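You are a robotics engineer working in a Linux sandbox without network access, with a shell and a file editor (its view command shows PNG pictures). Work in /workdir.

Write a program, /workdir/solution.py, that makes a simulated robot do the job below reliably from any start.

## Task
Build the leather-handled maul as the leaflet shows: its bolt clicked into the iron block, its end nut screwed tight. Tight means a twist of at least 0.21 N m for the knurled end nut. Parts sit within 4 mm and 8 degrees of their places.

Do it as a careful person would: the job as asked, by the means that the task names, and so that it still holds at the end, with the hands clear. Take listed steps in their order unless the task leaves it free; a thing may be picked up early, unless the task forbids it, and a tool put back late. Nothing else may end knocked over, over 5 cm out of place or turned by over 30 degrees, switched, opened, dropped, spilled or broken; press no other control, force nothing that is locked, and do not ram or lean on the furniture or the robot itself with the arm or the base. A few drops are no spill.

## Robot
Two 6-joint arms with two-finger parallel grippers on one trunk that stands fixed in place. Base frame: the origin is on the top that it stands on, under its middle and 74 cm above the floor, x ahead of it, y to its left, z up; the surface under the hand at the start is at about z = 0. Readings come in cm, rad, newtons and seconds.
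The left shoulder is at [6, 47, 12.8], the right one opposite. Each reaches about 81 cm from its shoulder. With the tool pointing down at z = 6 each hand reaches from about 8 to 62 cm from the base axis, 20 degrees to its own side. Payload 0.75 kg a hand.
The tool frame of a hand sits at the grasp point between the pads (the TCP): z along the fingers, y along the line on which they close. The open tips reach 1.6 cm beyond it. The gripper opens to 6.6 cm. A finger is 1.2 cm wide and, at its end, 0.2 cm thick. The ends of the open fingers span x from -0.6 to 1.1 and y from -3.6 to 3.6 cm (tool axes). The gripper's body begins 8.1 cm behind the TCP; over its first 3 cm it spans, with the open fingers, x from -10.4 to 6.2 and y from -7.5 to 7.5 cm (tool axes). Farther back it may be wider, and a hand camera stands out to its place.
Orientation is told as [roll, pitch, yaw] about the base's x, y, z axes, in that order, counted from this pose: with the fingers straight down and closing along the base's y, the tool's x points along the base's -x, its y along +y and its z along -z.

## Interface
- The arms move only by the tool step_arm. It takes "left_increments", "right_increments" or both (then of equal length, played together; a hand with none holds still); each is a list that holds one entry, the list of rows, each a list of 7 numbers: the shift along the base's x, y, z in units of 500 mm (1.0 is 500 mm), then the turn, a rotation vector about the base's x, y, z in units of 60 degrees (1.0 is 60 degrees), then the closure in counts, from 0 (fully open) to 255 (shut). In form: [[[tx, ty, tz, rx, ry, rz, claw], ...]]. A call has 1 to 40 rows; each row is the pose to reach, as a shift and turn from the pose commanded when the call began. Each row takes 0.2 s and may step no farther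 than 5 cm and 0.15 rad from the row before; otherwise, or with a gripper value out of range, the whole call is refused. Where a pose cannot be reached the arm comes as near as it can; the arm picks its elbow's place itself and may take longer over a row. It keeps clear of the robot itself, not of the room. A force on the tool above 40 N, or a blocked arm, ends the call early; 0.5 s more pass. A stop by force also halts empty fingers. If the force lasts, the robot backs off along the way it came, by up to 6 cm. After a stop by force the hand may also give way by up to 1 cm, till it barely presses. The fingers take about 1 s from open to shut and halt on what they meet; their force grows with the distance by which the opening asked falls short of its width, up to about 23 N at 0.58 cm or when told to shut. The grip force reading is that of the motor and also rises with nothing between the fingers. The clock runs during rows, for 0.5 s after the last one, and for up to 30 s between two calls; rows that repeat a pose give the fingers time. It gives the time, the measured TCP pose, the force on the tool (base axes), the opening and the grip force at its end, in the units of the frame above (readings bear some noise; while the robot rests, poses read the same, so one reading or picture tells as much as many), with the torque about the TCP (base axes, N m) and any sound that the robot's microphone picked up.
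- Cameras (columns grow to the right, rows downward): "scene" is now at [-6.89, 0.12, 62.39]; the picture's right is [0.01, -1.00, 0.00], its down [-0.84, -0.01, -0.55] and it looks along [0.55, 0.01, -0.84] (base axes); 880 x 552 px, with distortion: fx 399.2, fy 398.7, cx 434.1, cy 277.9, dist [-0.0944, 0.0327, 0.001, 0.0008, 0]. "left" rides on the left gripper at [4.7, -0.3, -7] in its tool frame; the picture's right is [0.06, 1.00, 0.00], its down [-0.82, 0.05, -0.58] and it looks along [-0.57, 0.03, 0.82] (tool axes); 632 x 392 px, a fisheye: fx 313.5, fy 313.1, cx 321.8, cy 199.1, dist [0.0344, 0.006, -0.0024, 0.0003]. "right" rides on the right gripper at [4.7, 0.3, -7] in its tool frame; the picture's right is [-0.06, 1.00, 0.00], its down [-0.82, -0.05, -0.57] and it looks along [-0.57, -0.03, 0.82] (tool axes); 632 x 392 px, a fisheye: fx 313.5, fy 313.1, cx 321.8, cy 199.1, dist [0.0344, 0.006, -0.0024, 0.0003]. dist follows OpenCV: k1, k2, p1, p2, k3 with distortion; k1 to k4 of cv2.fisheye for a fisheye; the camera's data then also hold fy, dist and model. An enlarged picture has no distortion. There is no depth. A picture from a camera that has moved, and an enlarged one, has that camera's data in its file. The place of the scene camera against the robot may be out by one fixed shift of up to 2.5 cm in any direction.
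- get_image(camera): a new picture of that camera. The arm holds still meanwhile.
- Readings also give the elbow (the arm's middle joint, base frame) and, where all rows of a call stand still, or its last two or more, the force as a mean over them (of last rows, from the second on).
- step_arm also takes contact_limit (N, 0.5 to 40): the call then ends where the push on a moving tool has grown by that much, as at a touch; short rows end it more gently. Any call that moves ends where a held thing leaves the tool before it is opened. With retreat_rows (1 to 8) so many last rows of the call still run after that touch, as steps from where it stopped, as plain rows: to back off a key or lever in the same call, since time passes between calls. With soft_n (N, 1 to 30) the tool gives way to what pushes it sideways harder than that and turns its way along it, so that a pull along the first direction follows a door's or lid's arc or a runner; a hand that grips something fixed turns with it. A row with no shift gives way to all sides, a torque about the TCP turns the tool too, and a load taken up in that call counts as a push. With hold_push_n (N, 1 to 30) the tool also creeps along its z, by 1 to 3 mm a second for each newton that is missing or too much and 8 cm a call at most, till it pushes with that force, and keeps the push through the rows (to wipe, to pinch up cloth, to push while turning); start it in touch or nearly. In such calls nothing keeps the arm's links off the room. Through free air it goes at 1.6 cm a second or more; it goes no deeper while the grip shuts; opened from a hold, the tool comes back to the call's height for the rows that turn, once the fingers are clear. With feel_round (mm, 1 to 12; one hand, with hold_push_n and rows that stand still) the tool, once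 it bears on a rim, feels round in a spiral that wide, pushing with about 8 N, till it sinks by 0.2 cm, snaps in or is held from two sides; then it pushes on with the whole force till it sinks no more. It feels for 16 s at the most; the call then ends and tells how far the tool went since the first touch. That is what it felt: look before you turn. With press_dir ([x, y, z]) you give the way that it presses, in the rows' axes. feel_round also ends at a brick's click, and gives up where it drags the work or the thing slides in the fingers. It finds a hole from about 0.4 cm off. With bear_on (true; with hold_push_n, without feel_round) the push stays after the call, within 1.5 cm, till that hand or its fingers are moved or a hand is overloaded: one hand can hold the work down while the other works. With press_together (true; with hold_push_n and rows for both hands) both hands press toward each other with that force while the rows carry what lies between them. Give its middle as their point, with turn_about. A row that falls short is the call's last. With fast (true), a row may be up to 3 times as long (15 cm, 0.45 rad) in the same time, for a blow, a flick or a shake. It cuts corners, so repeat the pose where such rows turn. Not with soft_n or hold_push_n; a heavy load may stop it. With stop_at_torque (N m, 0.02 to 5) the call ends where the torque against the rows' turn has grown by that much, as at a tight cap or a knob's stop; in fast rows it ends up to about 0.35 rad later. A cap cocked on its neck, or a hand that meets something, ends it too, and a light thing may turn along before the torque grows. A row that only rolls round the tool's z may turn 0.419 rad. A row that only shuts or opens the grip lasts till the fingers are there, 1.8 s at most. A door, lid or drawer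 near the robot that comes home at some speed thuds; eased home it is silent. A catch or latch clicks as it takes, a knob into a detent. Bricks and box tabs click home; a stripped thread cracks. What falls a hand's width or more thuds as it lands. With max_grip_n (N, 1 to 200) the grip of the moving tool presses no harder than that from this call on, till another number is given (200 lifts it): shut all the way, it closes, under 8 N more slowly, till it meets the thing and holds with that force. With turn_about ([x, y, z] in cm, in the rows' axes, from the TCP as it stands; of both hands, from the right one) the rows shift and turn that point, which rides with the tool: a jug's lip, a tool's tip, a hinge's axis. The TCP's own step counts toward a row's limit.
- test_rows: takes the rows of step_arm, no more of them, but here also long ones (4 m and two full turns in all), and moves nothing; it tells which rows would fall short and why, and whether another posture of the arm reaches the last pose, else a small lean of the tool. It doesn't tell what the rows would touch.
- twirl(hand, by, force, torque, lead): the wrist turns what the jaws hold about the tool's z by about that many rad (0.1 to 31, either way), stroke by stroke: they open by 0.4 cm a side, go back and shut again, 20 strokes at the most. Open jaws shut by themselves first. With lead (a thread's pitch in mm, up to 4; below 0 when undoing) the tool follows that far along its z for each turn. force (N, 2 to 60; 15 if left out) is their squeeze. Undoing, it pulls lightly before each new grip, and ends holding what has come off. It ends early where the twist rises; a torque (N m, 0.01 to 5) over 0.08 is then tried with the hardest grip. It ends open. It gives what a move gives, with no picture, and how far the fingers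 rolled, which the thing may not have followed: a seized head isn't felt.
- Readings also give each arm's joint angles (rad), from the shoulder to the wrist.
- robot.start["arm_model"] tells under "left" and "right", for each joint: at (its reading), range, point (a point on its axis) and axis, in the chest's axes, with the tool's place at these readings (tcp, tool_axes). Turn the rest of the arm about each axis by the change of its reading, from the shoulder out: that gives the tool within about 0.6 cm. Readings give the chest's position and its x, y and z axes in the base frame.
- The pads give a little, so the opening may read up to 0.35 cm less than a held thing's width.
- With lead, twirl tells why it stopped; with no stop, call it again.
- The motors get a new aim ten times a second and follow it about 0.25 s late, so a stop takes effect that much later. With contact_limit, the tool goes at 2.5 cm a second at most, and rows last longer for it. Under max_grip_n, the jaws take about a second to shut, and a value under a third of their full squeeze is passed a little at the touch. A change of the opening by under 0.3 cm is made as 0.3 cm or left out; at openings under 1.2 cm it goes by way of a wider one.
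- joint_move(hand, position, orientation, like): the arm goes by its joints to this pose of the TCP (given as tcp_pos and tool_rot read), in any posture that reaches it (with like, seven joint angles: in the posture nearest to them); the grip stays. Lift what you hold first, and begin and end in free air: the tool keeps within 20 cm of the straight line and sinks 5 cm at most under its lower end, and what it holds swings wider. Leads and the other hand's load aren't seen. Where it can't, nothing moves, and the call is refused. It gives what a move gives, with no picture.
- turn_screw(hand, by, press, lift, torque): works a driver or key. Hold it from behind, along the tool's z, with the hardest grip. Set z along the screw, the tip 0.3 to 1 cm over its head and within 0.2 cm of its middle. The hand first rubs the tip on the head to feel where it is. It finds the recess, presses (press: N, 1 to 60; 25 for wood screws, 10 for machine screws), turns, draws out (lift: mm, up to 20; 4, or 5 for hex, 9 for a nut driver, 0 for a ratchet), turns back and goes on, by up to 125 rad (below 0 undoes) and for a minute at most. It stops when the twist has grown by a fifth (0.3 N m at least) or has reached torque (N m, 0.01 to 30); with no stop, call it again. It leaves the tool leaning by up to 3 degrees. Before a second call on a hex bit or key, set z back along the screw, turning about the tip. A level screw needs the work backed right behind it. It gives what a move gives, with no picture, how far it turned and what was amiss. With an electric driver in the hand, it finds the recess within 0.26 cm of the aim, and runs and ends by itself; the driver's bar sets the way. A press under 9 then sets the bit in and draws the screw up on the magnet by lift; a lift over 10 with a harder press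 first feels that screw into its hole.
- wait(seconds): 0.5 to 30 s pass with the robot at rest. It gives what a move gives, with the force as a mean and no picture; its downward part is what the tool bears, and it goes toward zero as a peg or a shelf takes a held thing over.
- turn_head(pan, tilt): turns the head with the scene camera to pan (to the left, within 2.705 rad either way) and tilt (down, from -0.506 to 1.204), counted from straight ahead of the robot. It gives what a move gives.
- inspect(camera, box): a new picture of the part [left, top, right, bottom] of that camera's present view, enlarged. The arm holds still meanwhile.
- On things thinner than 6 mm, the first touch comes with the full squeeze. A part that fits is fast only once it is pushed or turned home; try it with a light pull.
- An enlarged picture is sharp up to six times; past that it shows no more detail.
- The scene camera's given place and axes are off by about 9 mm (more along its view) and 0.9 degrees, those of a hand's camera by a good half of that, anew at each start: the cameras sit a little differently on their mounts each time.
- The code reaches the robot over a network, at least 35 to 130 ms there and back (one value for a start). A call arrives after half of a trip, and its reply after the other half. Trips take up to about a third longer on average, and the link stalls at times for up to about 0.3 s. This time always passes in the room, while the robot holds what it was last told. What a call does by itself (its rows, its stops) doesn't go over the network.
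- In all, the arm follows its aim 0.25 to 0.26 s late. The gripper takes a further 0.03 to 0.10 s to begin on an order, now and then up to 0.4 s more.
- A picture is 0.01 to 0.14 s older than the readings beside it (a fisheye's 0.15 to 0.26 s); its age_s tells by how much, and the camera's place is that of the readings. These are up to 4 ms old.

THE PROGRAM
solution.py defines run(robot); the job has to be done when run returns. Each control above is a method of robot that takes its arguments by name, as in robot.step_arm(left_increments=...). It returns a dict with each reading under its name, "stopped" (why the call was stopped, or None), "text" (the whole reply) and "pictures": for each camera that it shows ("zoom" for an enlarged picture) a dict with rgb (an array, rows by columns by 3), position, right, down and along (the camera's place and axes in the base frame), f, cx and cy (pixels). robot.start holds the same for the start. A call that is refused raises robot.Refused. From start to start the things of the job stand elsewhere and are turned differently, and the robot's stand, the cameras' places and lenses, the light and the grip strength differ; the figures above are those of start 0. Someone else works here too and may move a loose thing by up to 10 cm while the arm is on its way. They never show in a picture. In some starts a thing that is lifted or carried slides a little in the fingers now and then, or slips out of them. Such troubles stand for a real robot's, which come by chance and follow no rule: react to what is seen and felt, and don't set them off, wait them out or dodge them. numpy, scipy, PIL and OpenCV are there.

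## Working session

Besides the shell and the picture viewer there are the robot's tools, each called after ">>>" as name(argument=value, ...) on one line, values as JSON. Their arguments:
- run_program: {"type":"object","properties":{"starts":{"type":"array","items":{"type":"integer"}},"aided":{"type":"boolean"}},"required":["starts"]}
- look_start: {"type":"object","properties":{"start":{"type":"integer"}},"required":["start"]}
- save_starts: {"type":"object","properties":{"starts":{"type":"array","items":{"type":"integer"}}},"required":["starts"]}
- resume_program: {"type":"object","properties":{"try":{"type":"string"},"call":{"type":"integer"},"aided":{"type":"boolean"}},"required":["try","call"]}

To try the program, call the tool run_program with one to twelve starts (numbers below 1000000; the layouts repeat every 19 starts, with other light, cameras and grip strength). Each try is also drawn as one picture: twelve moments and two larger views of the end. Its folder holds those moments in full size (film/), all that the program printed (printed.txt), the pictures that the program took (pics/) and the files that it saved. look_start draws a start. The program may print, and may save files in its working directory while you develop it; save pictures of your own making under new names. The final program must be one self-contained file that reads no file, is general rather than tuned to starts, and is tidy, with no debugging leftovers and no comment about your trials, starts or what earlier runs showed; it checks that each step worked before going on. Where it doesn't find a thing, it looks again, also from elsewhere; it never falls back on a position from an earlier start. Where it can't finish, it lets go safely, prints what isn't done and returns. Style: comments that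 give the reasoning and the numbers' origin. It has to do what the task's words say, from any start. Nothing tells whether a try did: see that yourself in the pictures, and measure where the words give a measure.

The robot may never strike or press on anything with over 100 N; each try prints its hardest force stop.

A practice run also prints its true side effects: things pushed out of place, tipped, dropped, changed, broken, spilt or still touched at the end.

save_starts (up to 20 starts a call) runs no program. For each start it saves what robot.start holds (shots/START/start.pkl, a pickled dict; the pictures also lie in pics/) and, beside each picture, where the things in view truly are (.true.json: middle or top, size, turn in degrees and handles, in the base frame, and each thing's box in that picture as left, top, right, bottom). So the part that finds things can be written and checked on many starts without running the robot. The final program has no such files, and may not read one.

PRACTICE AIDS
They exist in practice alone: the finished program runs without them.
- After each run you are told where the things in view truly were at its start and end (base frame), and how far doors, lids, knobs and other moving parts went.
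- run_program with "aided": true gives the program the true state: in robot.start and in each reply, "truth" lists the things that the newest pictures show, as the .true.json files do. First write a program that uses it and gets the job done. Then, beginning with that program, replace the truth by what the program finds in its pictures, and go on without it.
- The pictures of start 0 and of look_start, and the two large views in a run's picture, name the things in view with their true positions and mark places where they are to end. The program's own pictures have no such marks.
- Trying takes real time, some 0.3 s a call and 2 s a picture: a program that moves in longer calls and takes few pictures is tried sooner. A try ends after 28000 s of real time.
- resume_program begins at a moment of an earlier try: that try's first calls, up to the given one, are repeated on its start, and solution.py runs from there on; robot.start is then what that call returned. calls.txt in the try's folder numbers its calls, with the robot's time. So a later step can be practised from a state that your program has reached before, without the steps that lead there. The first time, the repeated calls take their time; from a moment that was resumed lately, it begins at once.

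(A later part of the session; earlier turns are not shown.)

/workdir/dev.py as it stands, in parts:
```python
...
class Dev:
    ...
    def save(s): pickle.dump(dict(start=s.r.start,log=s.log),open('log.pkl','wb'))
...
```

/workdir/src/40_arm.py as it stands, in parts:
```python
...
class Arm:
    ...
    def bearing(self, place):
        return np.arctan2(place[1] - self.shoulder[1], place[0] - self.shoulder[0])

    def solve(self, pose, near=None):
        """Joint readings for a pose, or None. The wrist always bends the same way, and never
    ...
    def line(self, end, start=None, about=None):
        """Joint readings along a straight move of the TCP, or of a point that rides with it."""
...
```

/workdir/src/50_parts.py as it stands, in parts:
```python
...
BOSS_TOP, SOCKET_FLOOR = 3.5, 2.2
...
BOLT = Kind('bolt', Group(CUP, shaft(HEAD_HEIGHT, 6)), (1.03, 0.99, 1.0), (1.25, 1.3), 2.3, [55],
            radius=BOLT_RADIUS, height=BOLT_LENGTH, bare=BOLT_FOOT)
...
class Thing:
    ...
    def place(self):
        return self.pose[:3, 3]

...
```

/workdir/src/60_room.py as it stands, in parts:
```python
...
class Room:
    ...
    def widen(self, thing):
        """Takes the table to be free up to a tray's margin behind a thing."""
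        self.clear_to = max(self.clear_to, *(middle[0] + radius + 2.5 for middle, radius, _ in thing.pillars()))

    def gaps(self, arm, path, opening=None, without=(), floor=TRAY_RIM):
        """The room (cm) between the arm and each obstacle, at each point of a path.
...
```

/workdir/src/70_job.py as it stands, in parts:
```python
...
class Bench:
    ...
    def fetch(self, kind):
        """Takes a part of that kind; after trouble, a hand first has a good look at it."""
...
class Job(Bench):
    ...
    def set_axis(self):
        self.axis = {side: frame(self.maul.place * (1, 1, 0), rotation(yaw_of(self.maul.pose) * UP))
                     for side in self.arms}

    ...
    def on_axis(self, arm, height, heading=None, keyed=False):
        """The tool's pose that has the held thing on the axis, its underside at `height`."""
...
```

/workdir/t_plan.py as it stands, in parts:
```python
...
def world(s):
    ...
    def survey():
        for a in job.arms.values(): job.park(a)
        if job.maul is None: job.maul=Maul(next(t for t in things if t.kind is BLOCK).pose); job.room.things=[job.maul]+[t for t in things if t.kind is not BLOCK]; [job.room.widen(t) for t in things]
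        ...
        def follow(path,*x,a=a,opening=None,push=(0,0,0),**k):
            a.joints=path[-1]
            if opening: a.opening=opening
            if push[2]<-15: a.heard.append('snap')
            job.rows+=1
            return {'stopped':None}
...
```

```bash
cd /workdir; sed -i "s/a.heard.append('snap')/a.clicked=True/" t_plan.py; cat > t_hov.py <<'EOF'
from t_plan import *
def scan(s, place=None):
    job=world(s); job.survey()
    if place is not None: job.maul.pose[:2,3]=place; job.room.widen(job.maul)
    job.set_axis(); job.fetch(BOLT); arm=job.holder
    out=''
    for d in range(-120,121,4):
        heading=arm.bearing(job.maul.place)+np.radians(d)
        pose=job.on_axis(arm,BOSS_TOP+1.8,heading); joints=arm.solve(pose)
        path=None if joints is None else arm.line(job.on_axis(arm,SOCKET_FLOOR-1,heading),joints)
        if path is None: c='x'
        elif path[:,4].min()<=0.3: c='w'
        else:
            g=job.room.gaps(arm,path,without=[job.maul],floor=0).min(0)
            k=g[:-1].argmin()
            c='.' if g.min()>0.3 and g[-1]>2.5 else 's' if g[-1]<=2.5 else 'T' if k==0 else 'A' if k==len(g)-2 else 'L' if k==len(g)-3 else 'p'
        out+=c if d else '|'+c
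    return arm.side[0]+' '+out
if __name__=='__main__':
    for s in range(19):
        j=world(s); j.survey(); print('%2d'%s, j.maul.place[:2].round(), scan(s), flush=True)
EOF
python3 t_hov.py
```

```text
 0 [38. -1.] l xxxxxxxxLLLLLLL............wxx|xxxw...................xxxxxxxx
 1 [39. -7.] l xxxxxxxxxxxxxLLL...........wxx|xxxw..............xxxxxxxxxxxxx
 2 [36.  1.] l xxxxxxLLLLLLLLL.......pp...wxx|xxxw.....................xxxxxx
 3 [26.  4.] l LLLLLLLLLLLLLLLLL...........wx|xxw............................
 4 [24. -8.] l xxxxxxxxxLLLLLL............wxx|xxxw..................xxxxxxxxx
 5 [32. -7.] l xxxxxxxxxxLLLLLLL..........wxx|xxxw.................xxxxxxxxxx
 6 [ 32. -11.] l xxxxxxxxxxxxxLLLL..........wxx|xxxw..............xxxxxxxxxxxxx
 7 [28. -6.] l xxxxxxxxLLLLLLLLLL.........wxx|xxxw...................xxxxxxxx
 8 [28.  1.] l xxLLLLLLLLLLLLLLL..........wwx|xxww.........................xx
 9 [33.  7.] l LLLLLLLLLLLLLLL.......pppppwwx|xxww...........................
10 [36.  1.] l xxxxxLLLLLLLL..............wxx|xxxw......................xxxxx
11 [33. -6.] l xxxxxxxxxxLLLLLLL..........wxx|xxxw.................xxxxxxxxxx
12 [27. -7.] l xxxxxxxxLLLLLLLLLL.........wxx|xxxw...................xxxxxxxx
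13 [28. -6.] l xxxxxxxxLLLLLLLLLL.........wxx|xxxw...................xxxxxxxx
14 [32. -5.] l xxxxxxxxxLLLLLLLL..........wxx|xxxw..................xxxxxxxxx
15 [27. -6.] l xxxxxxxLLLLLLLLLLL.........wxx|xxxw....................xxxxxxx
16 [32. -3.] l xxxxxxxLLLLLLLLLL..........wxx|xxxw....................xxxxxxx
17 [25.  0.] l xxLLLLLLLLLLLLLLLL.........wwx|xxww.........................xx
18 [28. -0.] l xxxLLLLLLLLLLLLLL..........wxx|xxxw........................xxx
```

```bash
cd /workdir; sed -n 46,80p runs/033_start85/calls.txt | awk '{printf "%s:%s:%s ", $1,$2,substr($4,1,4)}'; echo; python3 - <<'EOF'
import glob,json,os
import numpy as np
from PIL import Image, ImageDraw
al=sorted(glob.glob('/workdir/runs/033_start85/pics/*_zoom.png'))
print([os.path.basename(f)[:3] for f in al[18:34]])
W=Image.new('RGB',(1200,300))
for k,f in enumerate(al[20:23]): W.paste(Image.open(f).resize((300,300)),(300*k,0)); ImageDraw.Draw(W).text((300*k+3,3),os.path.basename(f),fill='red')
f=sorted(glob.glob('/workdir/runs/033_start85/film/*.png'))[-1]
W.paste(Image.open(f).resize((480,300)).crop((90,0,390,300)),(900,0))
W.save('/workdir/tmp/a.png')
EOF
```

```text
46:77.6:step 47:77.7:insp 48:81.5:step 49:85.1:step 50:92.3:step 51:92.4:insp 52:94.3:step 53:94.4:insp 54:96.6:step 55:97.9:step 56:100.9:step 57:101.0:insp 58:112.1:step 59:117.1:step 60:120.7:step 61:122.4:turn 62:122.5:insp 63:125.2:turn 64:125.3:insp 65:128.5:turn 66:128.6:insp 67:134.0:step 68:134.0:insp 69:137.6:step 70:137.6:insp 71:142.4:step 72:142.5:insp 73:145.5:step 74:147.1:step 75:150.7:step 76:152.2:turn 77:152.2:insp 78:155.2:turn 79:155.2:insp 80:158.5:turn 
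['055', '058', '064', '066', '071', '078', '080', '083', '085', '088', '090', '096', '099', '101', '104', '106']
```

View /workdir/tmp/a.png

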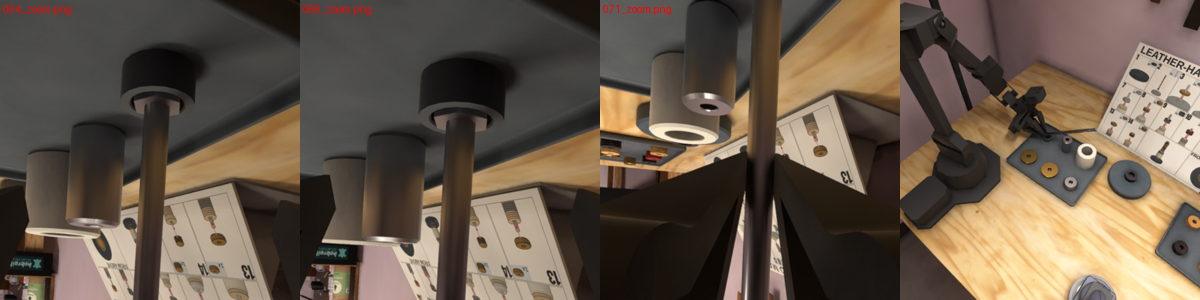

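```bash
cd /workdir
python3 - <<'EOF'
import glob,re
import numpy as np
rows=[]
for f in sorted(glob.glob('/workdir/runs/02[3-9]_start*/notes.txt')):
    kind=None
    for l in open(f):
        m=re.match(r'\[\d+\] took (.*?) \[',l)
        if m: kind=m.group(1)
        m=re.match(r'\[(\d+)\] in hand ([\d.]+) (\d+)? ?\[(.*?)\] \[(.*?)\]',l)
        if m:
            d=np.array(m.group(4).split(),float); r=np.array(m.group(5).split(),float)
            rows.append((f.split('/')[3],m.group(1),kind,float(m.group(2)),d,r))
print(len(rows))
for r in rows:
    if np.linalg.norm(r[4])>0.7 or r[3]<0.5 or np.linalg.norm(r[5][:2])>7: print(r[0],r[1],r[2],r[3],r[4],r[5].round())
print('bolt',sorted(r[3] for r in rows if r[2]=='bolt'))
EOF
grep -h -B1 "left the tool" runs/02[3-9]*/notes.txt | grep -v "^--" | cut -c1-70 | head -24
```

```text
410
023_start36 179 end plate 0.85 [ 0.44  0.7  -0.04] [ 5.  3. -3.]
026_start60 149 nylon head 0.76 [-0.1  -0.02 -1.49] [ 0. -0. -1.]
027_start43 181 bolt 0.78 [-1.01  0.45  1.85] [ 7. 23. -2.]
027_start45 104 bolt 0.78 [-0.09  0.07  0.16] [19. -7. 18.]
027_start47 156 bolt 0.82 [0.07 0.04 0.05] [ 6. -4.  3.]
027_start48 127 bolt 0.35 [-0.21 -0.09  0.29] [-21.  -5.   2.]
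027_start48 135 bolt 0.56 [-1.9  -0.09  0.94] [-2. 19. -8.]
027_start48 139 bolt 0.59 [-0.26  0.01  1.66] [-1. 19.  6.]
027_start48 159 bolt 0.5 [-0.5  -0.18 -1.84] [ 33.   2. -10.]
027_start48 174 bolt 0.49 [-1.26  0.62  1.85] [ 31.   3. -18.]
027_start48 189 bolt 0.53 [ 1.17 -0.52 -0.46] [-0. -6. -1.]
027_start48 204 bolt 0.52 [-0.23 -0.07  0.76] [16. 15. -5.]
027_start48 219 bolt 0.61 [ 1.96 -0.89 -0.79] [ 18.  -9. -29.]
028_start43 115 bolt 0.78 [-0.03  0.1   0.28] [-3.  9.  1.]
028_start46 105 bolt 0.74 [-0.08  0.11  0.22] [18. -8. 18.]
028_start48 88 bolt 0.85 [0.11 0.17 0.43] [58. 13. -5.]
028_start49 88 bolt 0.78 [-0.05 -0.08 -0.06] [12. -2. -1.]
bolt [0.35, 0.49, 0.5, 0.52, 0.53, 0.56, 0.59, 0.61, 0.69, 0.69, 0.7, 0.7, 0.71, 0.71, 0.72, 0.72, 0.73, 0.73, 0.73, 0.74, 0.75, 0.75, 0.76, 0.76, 0.76, 0.76, 0.76, 0.76, 0.77, 0.77, 0.77, 0.77, 0.77, 0.78, 0.78, 0.78, 0.78, 0.78, 0.78, 0.78, 0.79, 0.79, 0.79, 0.79, 0.8, 0.8, 0.81, 0.82, 0.85, 0.85, 0.86, 0.87, 0.88]
[86]     moved l miss [  2.01   0.79   1.79 -15.06   3.94   4.85] way 
[87] STOPPED stopped in row 7 (left hand): the held thing left the too
[346] took end nut [48.29 45.  ] miss [ 0.03  0.02 -0.08] gap 2.79 squ
[347] STOPPED stopped in row 9 (right hand): the held thing left the t
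[99] took end nut [49.27 45.  ] miss [ 0.14 -0.06  0.06] gap 2.76 sque
[100] STOPPED stopped in row 12 (right hand): the held thing left the 
[109] took ferrule [51.72 45.  ] miss [-0.01 -0.05 -0.02] gap 4.24 squ
[110] STOPPED stopped in row 10 (left hand): the held thing left the t
[353] took end nut [112.  45.] gap 2.81 squeeze 30.2
[354] STOPPED stopped in row 5 (right hand): the held thing left the t
[138] took nylon head [340.  55.] gap 5.4 squeeze 32.2
[139] STOPPED stopped in row 7 (left hand): the held thing left the to
[184] LIFTED 
[185] STOPPED stopped in row 8 (left hand): the held thing left the to
[471] LIFTED 
[472] STOPPED stopped in row 7 (right hand): the held thing left the t
[558] took end nut [ 4. 55.] gap 2.8 squeeze 31.2
[559] STOPPED stopped in row 6 (right hand): the held thing left the t
[136] took core weight [296.  55.] gap 3.05 squeeze 32.7
[137] STOPPED stopped in row 9 (left hand): the held thing left the to
```

```bash
cd /workdir && ls && wc -l src/*
```

```text
an1.py
an2.py
an3.py
an4.py
an5.py
an6.py
an7.py
an8.py
build.py
dev.py
exp.py
lib.py
nn.sh
ov.py
pics
runs
shapes.py
shots
solution.py
src
src_bak4
src_bak5
src_bak6
src_ctx2
start0
t1.py
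t_bolt.py
t_bolt2.py
t_fall.py
t_fall2.py
t_hov.py
t_mount.py
t_nut.py
t_plan.py
t_plan2.py
t_plan3.py
t_sv.py
t_sv2.py
t_sv3.py
tmp
tools.py
vis.py
x1.py
x10.py
x2.py
x3.py
x4.py
x5.py
x6.py
x7.py
x8.py
x9.py
xa.py
xd.py
xe.py
xf.py
    14 src/00_head.py
    90 src/10_geometry.py
   120 src/20_shapes.py
   195 src/30_vision.py
   286 src/40_arm.py
   176 src/50_parts.py
   165 src/55_survey.py
   159 src/60_room.py
   840 src/70_job.py
     9 src/80_run.py
    81 src/90_dev.py
  2135 total
```

```bash
cd /workdir && cat src/70_job*
```

```text
# ------------------------------------------------------------ moving, looking

# What the head looks at: first where the arms work best, then the rest of what they reach.
HEAD_SPOTS = (31, 0), (28, -27), (28, 27), (6, -24), (6, 24), (17, 0), (42, -24), (42, 24), (26, -46), (26, 46)


class Bench:
    """The two arms at the bench: moving about, finding things and taking them."""

    def __init__(self, robot):
        self.robot = robot
        self.arms = {}
        for side in ('left', 'right'):
            self.arms[side] = Arm(robot, side, self.arms)
        self.room = Room(self.arms)
        self.calibration = Calibration(self.arms)
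        self.to_do = [BOLT, *STACK, NUT]
        self.maul = None
        self.head_error = np.zeros(3)  # where the hands find a thing less where the head does
        self.holder, self.held, self.in_hand = None, None, np.eye(4)  # the arm, the thing, its pose in the tool
        self.watcher = None
        self.first_views = {}  # the head's, by the spot that they show
        self.lost = {}  # for each kind of which a part has fallen or gone, where that last was
        self.blanks = []  # each kind and place at which a hand has looked in vain
        self.vacated = []  # the poses from which standing parts were taken
        self.attempt = 0  # how often the present step has gone wrong
        self.shyness = 0.0  # cm more to keep from the robot's body, after an arm has fallen short

    def other(self, arm):
        return next(other for other in self.arms.values() if other is not arm)

    def nearest_first(self, place):
        return sorted(self.arms.values(), key=lambda arm: np.linalg.norm(place - arm.shoulder))

    # -- moving

    def check(self, arm, reply):
        """Raises if the part has left the fingers or the move was stopped."""
        if arm is self.holder and arm.opening < 2 * self.held.kind.radius - 0.7:
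            self.let_go(arm)
            self.lost[self.held.kind] = apply(arm.pose, FINGER_END)
            raise Trouble('the %s slipped out of the fingers' % self.held.kind.name)
        if reply['stopped']:
            self.shyness += 0.4 * ('fell short' in reply['stopped'])
            raise Trouble(reply['stopped'])
        return reply

    def go(self, arm, pose, opening=None):
        """Takes the hand to a pose by a free way."""
        if not arm.anchored:
            arm.anchor()
        goal = arm.solve(pose)
        path = None if goal is None else self.room.route(arm, goal)
        if path is None:
            raise Trouble('no free way for the %s arm' % arm.side)
        if arm is self.watcher:
            self.watcher = None
        return self.check(arm, arm.follow(path, opening=opening))

    def slide(self, arm, pose, speed=1.5, about=None, **options):
        """Takes the hand straight to a pose nearby."""
        path = arm.line(pose, about=about)
        if path is None:
            raise Trouble('the %s arm cannot reach' % arm.side)
        return self.check(arm, arm.follow(path, speed, **options))

    def park(self, arm):
        """High up and to its own side, where the hand hides nothing from the head."""
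        place = arm.shoulder * (1, 0.62, 0) + (16, 0, 31)
        if np.linalg.norm(arm.pose[:3, 3] - place) > 4:
            self.go(arm, frame(place, hand_axes(arm.bearing(place) / 2, 0.1)))

    def rise(self, arm, to):
        """Lifts a hand to a height, drawing it in if it is stretched out."""
        inward = unit((arm.shoulder - arm.pose[:3, 3]) * (1, 1, 0))
        for by in (0, 2, 4, 8):
            path = arm.line(moved(arm.pose, max(0, to - arm.pose[2, 3]) * UP + by * inward))
            if path is not None:
                return self.check(arm, arm.follow(path))

    def withdraw(self, arm, by):
        """Draws an open hand back from what stood between its fingers."""
        path = arm.line(moved(arm.pose, -by * unit(arm.pose[:3, 2] * (1, 1, 0.5))))
        if path is not None:
            arm.follow(path, 2.0)

    def camera_on(self, arm, target, heading, tilt, distance, off_axis=0.38):
        """The tool's pose with the target `distance` from the camera, `off_axis` rad from the tool's z."""
        axes = hand_axes(heading, tilt)
        local = arm.mount[:3, 3] + distance * np.array([-np.sin(off_axis), 0, np.cos(off_axis)])
        return frame(target - axes @ local, axes)

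    def work_heading(self, arm, aside=0.5):
        """Half a radian off the arm's own line keeps its wrist bent all the way down the bolt."""
        bearing = arm.bearing(self.maul.place)
        return bearing - aside * np.sign(bearing)

    # -- looking

    def head_view(self, spot):
        """An enlarged view from the head of some 60 by 45 cm of the table."""
        wide = View(self.robot.start['pictures']['scene'])
        sight = (*spot, 0) - wide.eye
        self.robot.turn_head(pan=float(np.arctan2(sight[1], sight[0])),
                             tilt=float(min(1.2, np.arctan2(-sight[2], np.hypot(sight[0], sight[1])))))
        half = np.minimum(wide.focal * (0.42, 0.263), wide.centre - 20)
        box = [int(v) for v in (*(wide.centre - half), *(wide.centre + half))]
        picture = self.robot.inspect(camera='scene', box=box)['pictures']['zoom']
        return View(picture, moved(camera_pose(picture), self.head_error))

    def open_to(self, view, place):
        """Whether a place is within reach, and not one where the view shows the maul."""
        return np.hypot(*place[:2]) < 62 and place[0] < 52 and not (self.maul and self.maul.hides(view.eye, place))

    def choose(self, found, wanted):
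        """Of things that may be there, each with its score, the likeliest that make up the wanted kinds."""
        def doubt(entry):
            return -entry[0] + 0.15 * sum(kind is entry[1].kind and np.linalg.norm((place - entry[1].middle)[:2]) < 3
                                          for kind, place in self.blanks)

        best = []
        for score, thing in sorted(found, key=doubt):
            if (sum(other.kind is thing.kind for _, other in best) < wanted.count(thing.kind)
                    and not any(thing.overlaps(other) for _, other in best)):
                best.append((-doubt((score, thing)), thing))
        return best

    def look_for_lost(self, kind, view, earlier, known):
        """Where a part may have fallen: where the view has changed, and best near where it was lost."""
        changes = changes_in(view, earlier)

        def allowed(place):
            return (sample(changes, view.project(place)[None, None])[0, 0] > 0.5 and self.open_to(view, place)
                    and all(np.linalg.norm((place - thing.middle)[:2]) > thing.kind.radius for thing in known))

        found = []
        for _, fit in fallen_in(view, kind, allowed):
            thing = Thing(kind, fit.pose, False)
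            doubt = 0.04 * len(found) + 0.003 * np.linalg.norm((thing.middle - self.lost[kind])[:2])
            doubt += 0.25 * (thing.middle[0] > self.room.clear_to)  # it may be one of the leaflet's drawings
            if len(found) < 4 and not any(thing.overlaps(other) for _, other in found):
                found.append((fit.support - doubt, thing))
        note('lost', kind.name, [(round(float(s), 2), t.middle.round(1).tolist(), round(np.degrees(lean_of(t.pose)))) for s, t in found])
        return found

    def survey(self):
        """Finds the block and the parts that are still to go on, with the head."""
        for arm in self.arms.values():
            self.park(arm)
        fresh = {} if self.first_views else {spot: self.head_view(spot) for spot in HEAD_SPOTS}
        self.first_views.update(fresh)
        wanted = [BLOCK] + self.to_do[self.holder is not None:]
        found = []
        for count, spot in enumerate(HEAD_SPOTS, 1):
            view = fresh.get(spot) or self.head_view(spot)
            found += [(score, thing) for score, thing in things_in(view, self.maul)
                      if thing.kind is BLOCK or self.open_to(view, thing.place)]
            for kind in [kind for kind in self.lost if kind in wanted]:
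                known = [thing for score, thing in self.choose(found, wanted)
                         if score > 0.62 and thing.kind not in (kind, BLOCK)]
                found += self.look_for_lost(kind, view, self.first_views[spot], known)
            sure = sum(score > 0.6 or thing.kind is BLOCK for score, thing in self.choose(found, wanted))
            if sure == len(wanted) and (count >= 3 or not self.lost):
                break
        # Failing all else, a part may be where it last was, or behind the maul: a hand will look there.
        guesses = [(0.45, thing.kind, thing.middle) for thing in self.room.things if thing is not self.maul]
        for kind, place in self.lost.items():
            behind = self.maul.place + 9 * unit((self.maul.place - view.eye) * (1, 1, 0))
            guesses += [(0.45, kind, place), (0.4, kind, behind)]
        found += [(score, Thing(kind, frame(place * (1, 1, 0)), False)) for score, kind, place in guesses]
        best = self.choose(found, wanted)
        note('survey', [(t.kind.name[:5], round(float(s), 2), t.place.round(1).tolist()) + ('lying',) * (not t.standing) for s, t in best])
        block = next((thing for _, thing in best if thing.kind is BLOCK), self.maul)
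        if block is None:
            raise Trouble('the iron block is not to be seen')
        self.maul = self.maul or Maul(block.pose)
        # The head is good to 2 cm; within that, the hands know better.
        if np.linalg.norm(block.place - self.maul.place) > 2.5:
            self.maul.pose = block.pose
        self.room.things = [self.maul, *(thing for _, thing in best if thing.kind is not BLOCK)]
        for score, thing in best:
            if thing.standing and score > 0.6:
                self.room.widen(thing)
        self.room.widen(self.maul)

    def examine(self, thing):
        """Looks from above for a part that may lie any way; gives it as found, or None."""
        def near(place):
            return np.linalg.norm((place - thing.middle)[:2]) < 4.5 + 0.35 * thing.kind.height

        arm, looks, best = self.nearest_first(thing.place)[0], [], None
        self.park(self.other(arm))
        sides = (-0.8, 0.2), (0.9, 0.3), (0, 0), (0, 0.45), (2.2, 0.2), (-2.2, 0.2), (0.5, 0.7), (-0.5, 0.7)
        for aside, tilt in np.roll(sides, -(self.attempt // 3), 0):
            pose = self.camera_on(arm, thing.middle, arm.bearing(thing.place) + aside, tilt, 21, 0.5)
            if len(looks) == 4 or best and best.support > 0.55 or not self.room.allows(arm, pose, 2.5):
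                continue
            self.go(arm, pose, FULL_OPENING)
            view = arm.look([thing.middle], 7.3 + 0.1 * thing.kind.height)
            fits = fallen_in(view, thing.kind, near, arm.fingers(0.1))
            looks.append([(merit, fit, view.eye) for merit, fit in fits[:12]])
            best = seen_twice(thing.kind, looks)
            note('examine', thing.kind.name, [(round(float(m), 1), round(float(f.support), 2), f.pose[:3, 3].round(1).tolist(), round(np.degrees(lean_of(f.pose)))) for m, f, p in looks[-1][:1]], best and (round(float(best.support), 2), best.pose[:3, 3].round(1).tolist(), round(np.degrees(lean_of(best.pose)))), truth(self.robot, thing.kind.name.split()[0 if thing.kind.shape is RING else -1] + (' l' if thing.kind.shape is RING else '')))
        return Thing(thing.kind, best.pose, False) if best and best.support > 0.42 else None

    def see(self, arm, thing, reach, landmark=False):
        """Looks for a thing within `reach` of where it is believed; gives the view if it is there."""
        view = arm.look(thing.points(), 0.7 * reach + 0.6)
        lean = 0.06 if reach > 2 else 0.02
        fit = find(view, thing.shape, thing.pose, [reach] * 3 + [lean, lean, 1e-3 if thing.standing else lean], reach,
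                   min(reach, 1.5), arm.fingers(0.1), (24, 12, 6, 3, 2.5) if thing.kind is BLOCK else (12, 6, 3, 2.5))
        note('see', thing.kind.name, fit.support, difference(thing.pose, fit.pose)[:3], 'z', fit.pose[2, 3] - thing.floor, 'lean', np.degrees(lean_of(fit.pose)))
        if fit.support < 0.4:
            return None
        if thing.standing:
            self.calibration.add(arm, fit, thing.floor, landmark)
            fit.pose[:3, :3] = thing.pose[:3, :3]
        elif thing.kind is BOLT:  # too thin for its size to tell how far off it is
            sight = unit(fit.pose[:3, 3] - view.eye)
            fit.pose[:3, 3] += sight * (sight @ (thing.place - fit.pose[:3, 3]))
        thing.pose, view.pose = fit.pose, arm.pose @ arm.mount
        return view

    def see_block(self, arm, looks, landmark=False):
        """Looks at the block and its socket from several sides; gives the number of good looks."""
        seen = 0
        for aside, tilt, distance in ((0, 0.35, 24), (0.8, 0.6, 19), (0.5, 0.3, 28), (-0.6, 0.5, 27), (-0.7, 0.7, 19),
                                      (0.3, 0.6, 22), (-0.3, 0.45, 21)):
            poses = [self.camera_on(arm, self.maul.place + 2 * UP, self.work_heading(arm, aside), tilt + more, distance)
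                     for more in (0, 0.15, 0.3)]
            pose = next((pose for pose in poses if self.room.allows(arm, pose, 3)), None)
            if pose is None or seen == looks:
                continue
            self.go(arm, pose, FULL_OPENING)
            view = self.see(arm, self.maul, 4.5 if seen < 2 else 2.0, landmark)
            if view is not None:
                seen += 1
            if view is not None and not self.maul.parts:
                starts = [self.maul.pose @ frame(axes=rotation(yaw * UP)) for yaw in np.arange(6) * np.pi / 18]
                fit = max((Fit(view, hexagon(SOCKET_FLATS, BOSS_TOP), start, [0.04] * 3 + [0.003, 0.003, 0.15],
                               arm.fingers(0.1)) for start in starts), key=lambda fit: fit.support)
                note('socket', fit.support, np.degrees(wrap(yaw_of(fit.pose), np.pi / 3)))
                self.maul.pose = frame(self.maul.place, rotation(yaw_of(fit.pose) * UP))
        return seen

    def calibrate(self):
        """Finds where each hand truly is, and by how much the head is out."""
        self.calibration.forget_landmark()
        by_head = self.maul.place - self.head_error
        for arm in self.nearest_first(self.maul.place)[::-1]:
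            self.park(self.other(arm))
            if self.see_block(arm, 5, landmark=True) < 3:
                raise Trouble('the %s hand does not find the block' % arm.side)
            note('offsets', arm.side, np.degrees(arm.offsets), self.maul.place)
        change = (self.maul.place - by_head) * (1, 1, 0) - self.head_error
        self.head_error = self.head_error + change
        for thing in self.room.things:
            if thing is not self.maul:
                thing.place[:] += change

    # -- taking

    def awkwardness(self, arm, grasp, thing):
        """Of a pose with the fingers round a thing, with the way in and out; infinite if it cannot be taken."""
< truncated lines 265-557 >
... stops about 1 mm off its aim. So a thing that lands on the rim
        is slid toward the middle, with each of the forces `nudges` in turn.
        """
        for _ in range(5):
            reach, unseen = 0.8, 0
            for look in range(7):
                relative = self.sight(arm, held, fixed, level, reach)
                if relative is None:
                    reach, unseen = reach + 0.6, unseen + 1
                    if unseen == 3:
                        raise Trouble('the %s and its place are not both to be seen' % self.held.kind.name)
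                    self.find_in_hand(arm, held)
                elif relative[2, 3] < 1.0 and np.hypot(*relative[:2, 3]) < play * (1 + look / 4):
                    break
                else:
                    reach = 0.3
                # It also stops up to 3 mm higher or lower than it should.
                self.slide(arm, self.on_axis(arm, level + (1.5 if relative is None else 0.5), keyed=keyed), 0.5)
            inward = np.zeros(3)
            for nudge in (0, *nudges):
                self.slide(arm, self.on_axis(arm, level - max(depth, 0.6), keyed=keyed), 0.25,
                           touching=True, push=nudge * inward)
                relative = self.sight(arm, held, fixed, level, 0.4)
                if self.height(arm) < level - depth / 2 and (relative is None or np.hypot(*relative[:2, 3]) < 3 * play):
                    return
                note('BLOCKED')
                if relative is None or np.hypot(*relative[:2, 3]) > 0.4:
                    break
                inward = -unit(self.axis[arm.side][:3, :3] @ relative[:3, 3] * (1, 1, 0))
            self.slide(arm, moved(arm.pose, (level + 0.8 - self.height(arm)) * UP), 0.5)
        raise Trouble('the %s does not go on' % self.held.kind.name)

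    def set_bolt(self, arm):
        """Sets the held bolt's head into the socket, and presses till the catch is heard."""
        held = [HEAD, shaft(HEAD_HEIGHT, 7)]
        fixed = [IRON.raised(-BOSS_TOP), BOSS.raised(-BOSS_TOP), hexagon(SOCKET_FLATS, 0)]
        self.find_in_hand(arm, held, np.arange(4) * np.pi / 12)
        # Of the six ways in which the head fits, the one that suits the arm.
        headings = heading_of(self.on_axis(arm, BOSS_TOP, keyed=True)) + np.arange(6) * np.pi / 3
        self.hover(arm, BOSS_TOP + 1.8, SOCKET_FLOOR - 1,
                   sorted(headings, key=lambda heading: abs(wrap(heading - self.work_heading(arm)))))
        self.enter(arm, held, fixed, BOSS_TOP, 0.8, 0.07, (2, 3, 4, 4), keyed=True)
        arm.clicked = False
        self.slide(arm, self.on_axis(arm, SOCKET_FLOOR + 0.1, keyed=True), 0.3, touching=True)
        # The catch takes some 17 N. If the fingers slide down the shank, they come to bear on the head.
        for push in (8, 14, 20, 24, 28, 28):
            if not arm.clicked:
                self.slide(arm, arm.pose, touching=True, push=-push * UP)
                note('push', push, arm.clicked, self.height(arm), truth(self.robot, 'bolt'))
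        self.slide(arm, arm.pose, touching=True)
        if not arm.clicked:
            raise Trouble('the bolt does not click')
        self.let_go(arm)
        self.withdraw(arm, 4.5)

    def onto_bolt(self, arm, bottom, depth, headings):
        """Gets the held part `depth` over the bolt's tip, at a heading that lets it go on down to `bottom`."""
        shapes = [self.held.kind.shape]
        self.hover(arm, BOLT_TOP + 2.2, bottom, headings)
        self.find_in_hand(arm, shapes)
        play = 0.35 if self.held.kind is NYLON else 0.07  # its bore is the core's size
        self.enter(arm, shapes, self.maul.post(BOLT_TOP), BOLT_TOP, depth, play, (0, 0.7, 1))  # 3 N would tip the block

    def thread(self, arm, kind):
        """Takes the held part down the bolt as far as the hand can, and lets it go."""
        foot = self.maul.seat(kind)
        self.onto_bolt(arm, self.lowest(foot), 1.0,
                       [self.work_heading(arm, aside) for aside in (0.5, 0.65, 0.35, 0.8, 0.2, -0.4, 0)])
        if kind is NYLON:
            self.slide(arm, self.on_axis(arm, foot + CORE.height + 0.7), 1.5)
            self.enter(arm, [kind.shape], [CORE.shape.raised(-CORE.height)], foot + CORE.height, 1.0, 0.1, (0, 1, 2))
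        self.slide(arm, self.on_axis(arm, self.lowest(foot)), 1.0, touching=True)
        note('lowered', self.height(arm) - foot, arm.opening)
        self.let_go(arm)
        self.withdraw(arm, kind.radius + 4)

    # -- the nut

    def swing(self, arm, height, aside, **options):
        """Turns the hand about the bolt, to `aside` from the arm's own line."""
        pose = self.on_axis(arm, height, arm.bearing(self.maul.place) + aside)
        self.slide(arm, pose, 3.0, about=apply(arm.pose, self.in_hand[:3, 3]), **options)

    def can_swing(self, arm, half):
        headings = arm.bearing(self.maul.place) + (half + 0.1) * np.array([-1, 0, 1])
        height = self.maul.top + self.gap + 1.0 + 0.4 * self.attempt  # up there, the arm is about at full stretch
        return all(arm.solve(self.on_axis(arm, height, heading)) is not None for heading in headings)

    def start_nut(self, arm):
        """Sets the nut on the thread and, lightly pressed down, turns it on."""
        height, bearing = BOLT_TOP - LEAD_IN, arm.bearing(self.maul.place)
        first = max(self.work_heading(arm), bearing)  # it is turned clockwise from there
        self.gap = height - self.maul.top
        self.onto_bolt(arm, height, LEAD_IN, first + np.array([0, 0.15, -0.15, 0.3, 0.5]))
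        start = wrap(heading_of(arm.pose) - bearing)
        reached = [aside for aside in np.arange(-0.95, start, 0.15)
                   if arm.line(self.on_axis(arm, height, bearing + aside - 0.1), about=self.maul.place) is not None]
        end = min(reached, default=start)
        self.swing(arm, height, end, touching=True, push=-3 * UP)
        note('nut', start, end, truth(self.robot, 'nut'), truth(self.robot, 'iron'))
        self.swing(arm, height, end, touching=True)
        self.let_go(arm)
        self.withdraw(arm, 5)

    def steep_grip(self, half):
        """Chooses the arm and the least lean for strokes of `half` either way, and gives the arm.

        The fingertips' edges have to lie square across the nut. With the
        fingers' faces on it, their taper would pull the maul over as they slip.
        """
        for tilt in np.radians(np.arange(0, 41, 4)):
            axes = hand_axes(0, tilt)
            self.in_hand = np.linalg.inv(frame(0.8 * UP - axes @ FINGER_END, axes))
            for arm in self.nearest_first(self.maul.place):
                if self.can_swing(arm, half):
                    note('steep', arm.side, np.degrees(tilt))
                    return arm
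        raise Trouble('no arm reaches the nut')

    def over_nut(self, arm):
        """A pose with the fingertips clear over the nut; the hand leans more if it has to, to get that high."""
        pose = self.on_axis(arm, self.maul.top + self.gap + 3, arm.bearing(self.maul.place))
        poses = [moved(pose, turn=-more * pose[:3, 1], about=apply(pose, FINGER_END)) for more in (0, 0.1, 0.2, 0.35)]
        return next((pose for pose in poses if arm.solve(pose) is not None), poses[-1])

    def find_nut(self, arm, reach):
        """Finds the top of the maul from above, and the gap under the nut."""
        level = self.maul.top
        pose = frame(apply(self.axis[arm.side], level * UP))
        view = arm.look([pose[:3, 3] - UP, pose[:3, 3] + 2.5 * UP], 2 + reach)
        fits = [(find(view, Group(*self.maul.post(level)[:-1], NUT.shape.raised(gap)), pose,
                      [reach] * 3 + [0.01, 0.01, 1e-3], reach, reach, arm.fingers(0.08), (10, 5, 3, 2.5)), gap)
                for gap in np.unique(np.maximum(self.gap + np.array([-0.07, 0, 0.07]), 0))]
        fit, gap = max(fits, key=lambda entry: entry[0].support)
        note('nut seen', [round(float(f.support), 2) for f, _ in fits], 'gap', gap, difference(pose, fit.pose)[:3], truth(self.robot, 'nut'))
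        if fit.support < 0.3:
            raise Trouble('the nut is not to be seen on the bolt')
        self.axis[arm.side], self.gap = frame(fit.pose[:3, 3] - level * UP), gap

    def felt_twist(self, arm):
        """The twist on the nut, from the last joint's torque less that joint's own friction."""
        return -(arm.torque @ arm.pose[:3, 2]) / -arm.pose[2, 2] - WRIST_FRICTION

    def screw(self, half, steps, finished):
        """Turns the nut on in strokes of `half` either way till finished(twists); gives each stroke's twist."""
        arm = self.steep_grip(half)
        self.park(self.other(arm))
        self.go(arm, self.over_nut(arm), 5.0)
        self.find_nut(arm, 1.0 + 0.3 * self.attempt)
        self.slide(arm, self.on_axis(arm, self.maul.top + self.gap + 0.3), 1.0)
        twists = []
        while not finished(twists):
            self.swing(arm, self.maul.top + self.gap, half)
            self.find_nut(arm, 0.4)
            height = self.maul.top + self.gap
            off = (np.linalg.inv(self.axis[arm.side]) @ arm.pose @ self.in_hand)[:3, 3] - height * UP
            if np.hypot(*off[:2]) > 0.2 or abs(off[2]) > 0.35:
                self.swing(arm, height, half)
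            arm.grip(0)
            if abs(arm.opening - 2 * NUT.radius) > 0.4:
                raise Trouble('the fingers missed the nut')
            self.gap, felt = max(0, self.gap - PITCH * half / np.pi), []
            for aside in np.linspace(half, -half, steps + 1)[1:]:
                self.swing(arm, self.maul.top + self.gap, aside, touching=True)
                felt.append(self.felt_twist(arm))
                if felt[-1] > 1.6 * TIGHT:  # at twice that twist, the block would turn on the table
                    break
            twists.append(max(felt))
            note('stroke', 'off', off, 'felt', np.array(felt), [(t[1]) for n in ('nut', 'pommel', 'iron') for t in truth(self.robot, n)], self.robot.last[arm.side + '_finger_force'])
            arm.grip(4.6)
        self.slide(arm, self.over_nut(arm), about=apply(arm.pose, FINGER_END))
        return twists

    def tighten(self):
        """Runs the nut down in long strokes, then tightens it in short ones, feeling the twist as it goes.

        The 7 mm of thread take 15 long strokes. A twist of 0.13 N m is more than a free nut ever reads.
        """
        if self.gap > 0.01:
            self.screw(0.95, 1, lambda twists: len(twists) > 24 or self.gap < 0.01 or max(twists, default=0) > 0.13)
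        checkpoint(self, 'rundown')

        def tight(twists):
            """Three strokes with 0.05 N m to spare, which the reading may be out by; or all that the grip gives."""
            return np.sum(np.array(twists) > 1.25 * TIGHT) >= 3 or np.sum(np.array(twists) > 0.13) >= 6

        self.twist = max(self.screw(0.6, 8, lambda twists: len(twists) > 12 or tight(twists)))
        if self.twist < TIGHT or self.gap > 0.15:
            raise Trouble('the nut has taken %.2f N m, %.1f mm over the pommel' % (self.twist, 10 * self.gap))

    # -- the whole

    def get_clear(self):
        """Takes the hands away from the work; a held part is lifted off the bolt."""
        for arm in self.arms.values():
            if arm is self.holder:
                self.rise(arm, arm.pose[2, 3] + (5 if BOLT in self.to_do else max(0, BOLT_TOP + 2 - self.height(arm))))
            elif arm is not self.watcher and arm.pose[2, 3] < 27:
                arm.grip(FULL_OPENING)
                self.withdraw(arm, 6)

    def recover(self):
        """Looks round again after trouble: anything may have been moved."""
        self.get_clear()
        new_hold = self.attempt % 4 == 0 and BOLT not in self.to_do  # may do better, where three tries have failed
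        if self.holder and (new_hold or self.held.kind is not self.to_do[0]):
            self.put_back(self.holder)
        self.survey()
        if self.axis:
            free = self.other(self.holder) if self.holder else self.nearest_first(self.maul.place)[0]
            if self.see_block(free, 2):
                self.set_axis()

    def persist(self, step, remedy):
        """Runs a step, and after any trouble the remedy and the step again; tells whether it came off."""
        for self.attempt in range(8):
            try:
                if self.attempt:
                    remedy()
                step()
                return True
            except Exception as trouble:  # a refused call or a fit that breaks down is met in the same way
                print('Trouble: %s.' % trouble)
                note('TROUBLE', trouble, '' if isinstance(trouble, Trouble) else __import__('traceback').format_exc())
        return False

    def prepare(self):
        """Finds the cameras on the hands, the things on the table, and the hands' errors."""
        for arm in self.arms.values():
            if not arm.mounted:
                arm.find_mount(self.robot.get_image(camera=arm.side)['pictures'][arm.side])
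        if self.maul is None:
            self.survey()
        self.calibrate()
        self.set_axis()
        checkpoint(self, 'cal')

    def wake(self):
        for arm in self.arms.values():
            arm.find_mount(self.robot.start['pictures'][arm.side])
            self.rise(arm, 28)  # over all that may stand on the table

    def put_on(self, kind):
        """Fetches a part, unless a hand still has it, puts it on and checks its place."""
        if self.holder is None:
            self.fetch(kind)
        arm = self.holder
        self.watch(self.other(arm))
        if kind is BOLT:
            return self.set_bolt(arm)
        self.threading = arm
        if kind is NUT:
            self.start_nut(arm)
        else:
            self.thread(arm, kind)
        if not self.seated(kind):
            self.lost[kind] = self.maul.place  # so that its twin is not taken in its stead
            raise Trouble('the %s is not in its place' % kind.name)

    def fit_next(self):
        kind = self.to_do[0]
        # A part that left the fingers on the bolt may have slid down to its place.
        if self.holder or not self.threading or not self.seated(kind):
            self.put_on(kind)
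        self.lost.pop(kind, None)
        if kind is NUT:
            self.tighten()
        self.maul.add(kind)
        self.to_do, self.threading = self.to_do[1:], None
        checkpoint(self, 'left%02d' % len(self.to_do))

    def put_away(self):
        if self.holder:
            self.put_back(self.holder)
        for arm in self.arms.values():
            self.park(arm)

    def build(self):
        going = self.axis or self.persist(self.wake, self.get_clear) and self.persist(self.prepare, self.recover)
        while going and self.to_do:
            going = self.persist(self.fit_next, self.recover)
        if self.to_do:
            self.persist(self.get_clear, self.get_clear)
        self.persist(self.put_away, self.get_clear)
```

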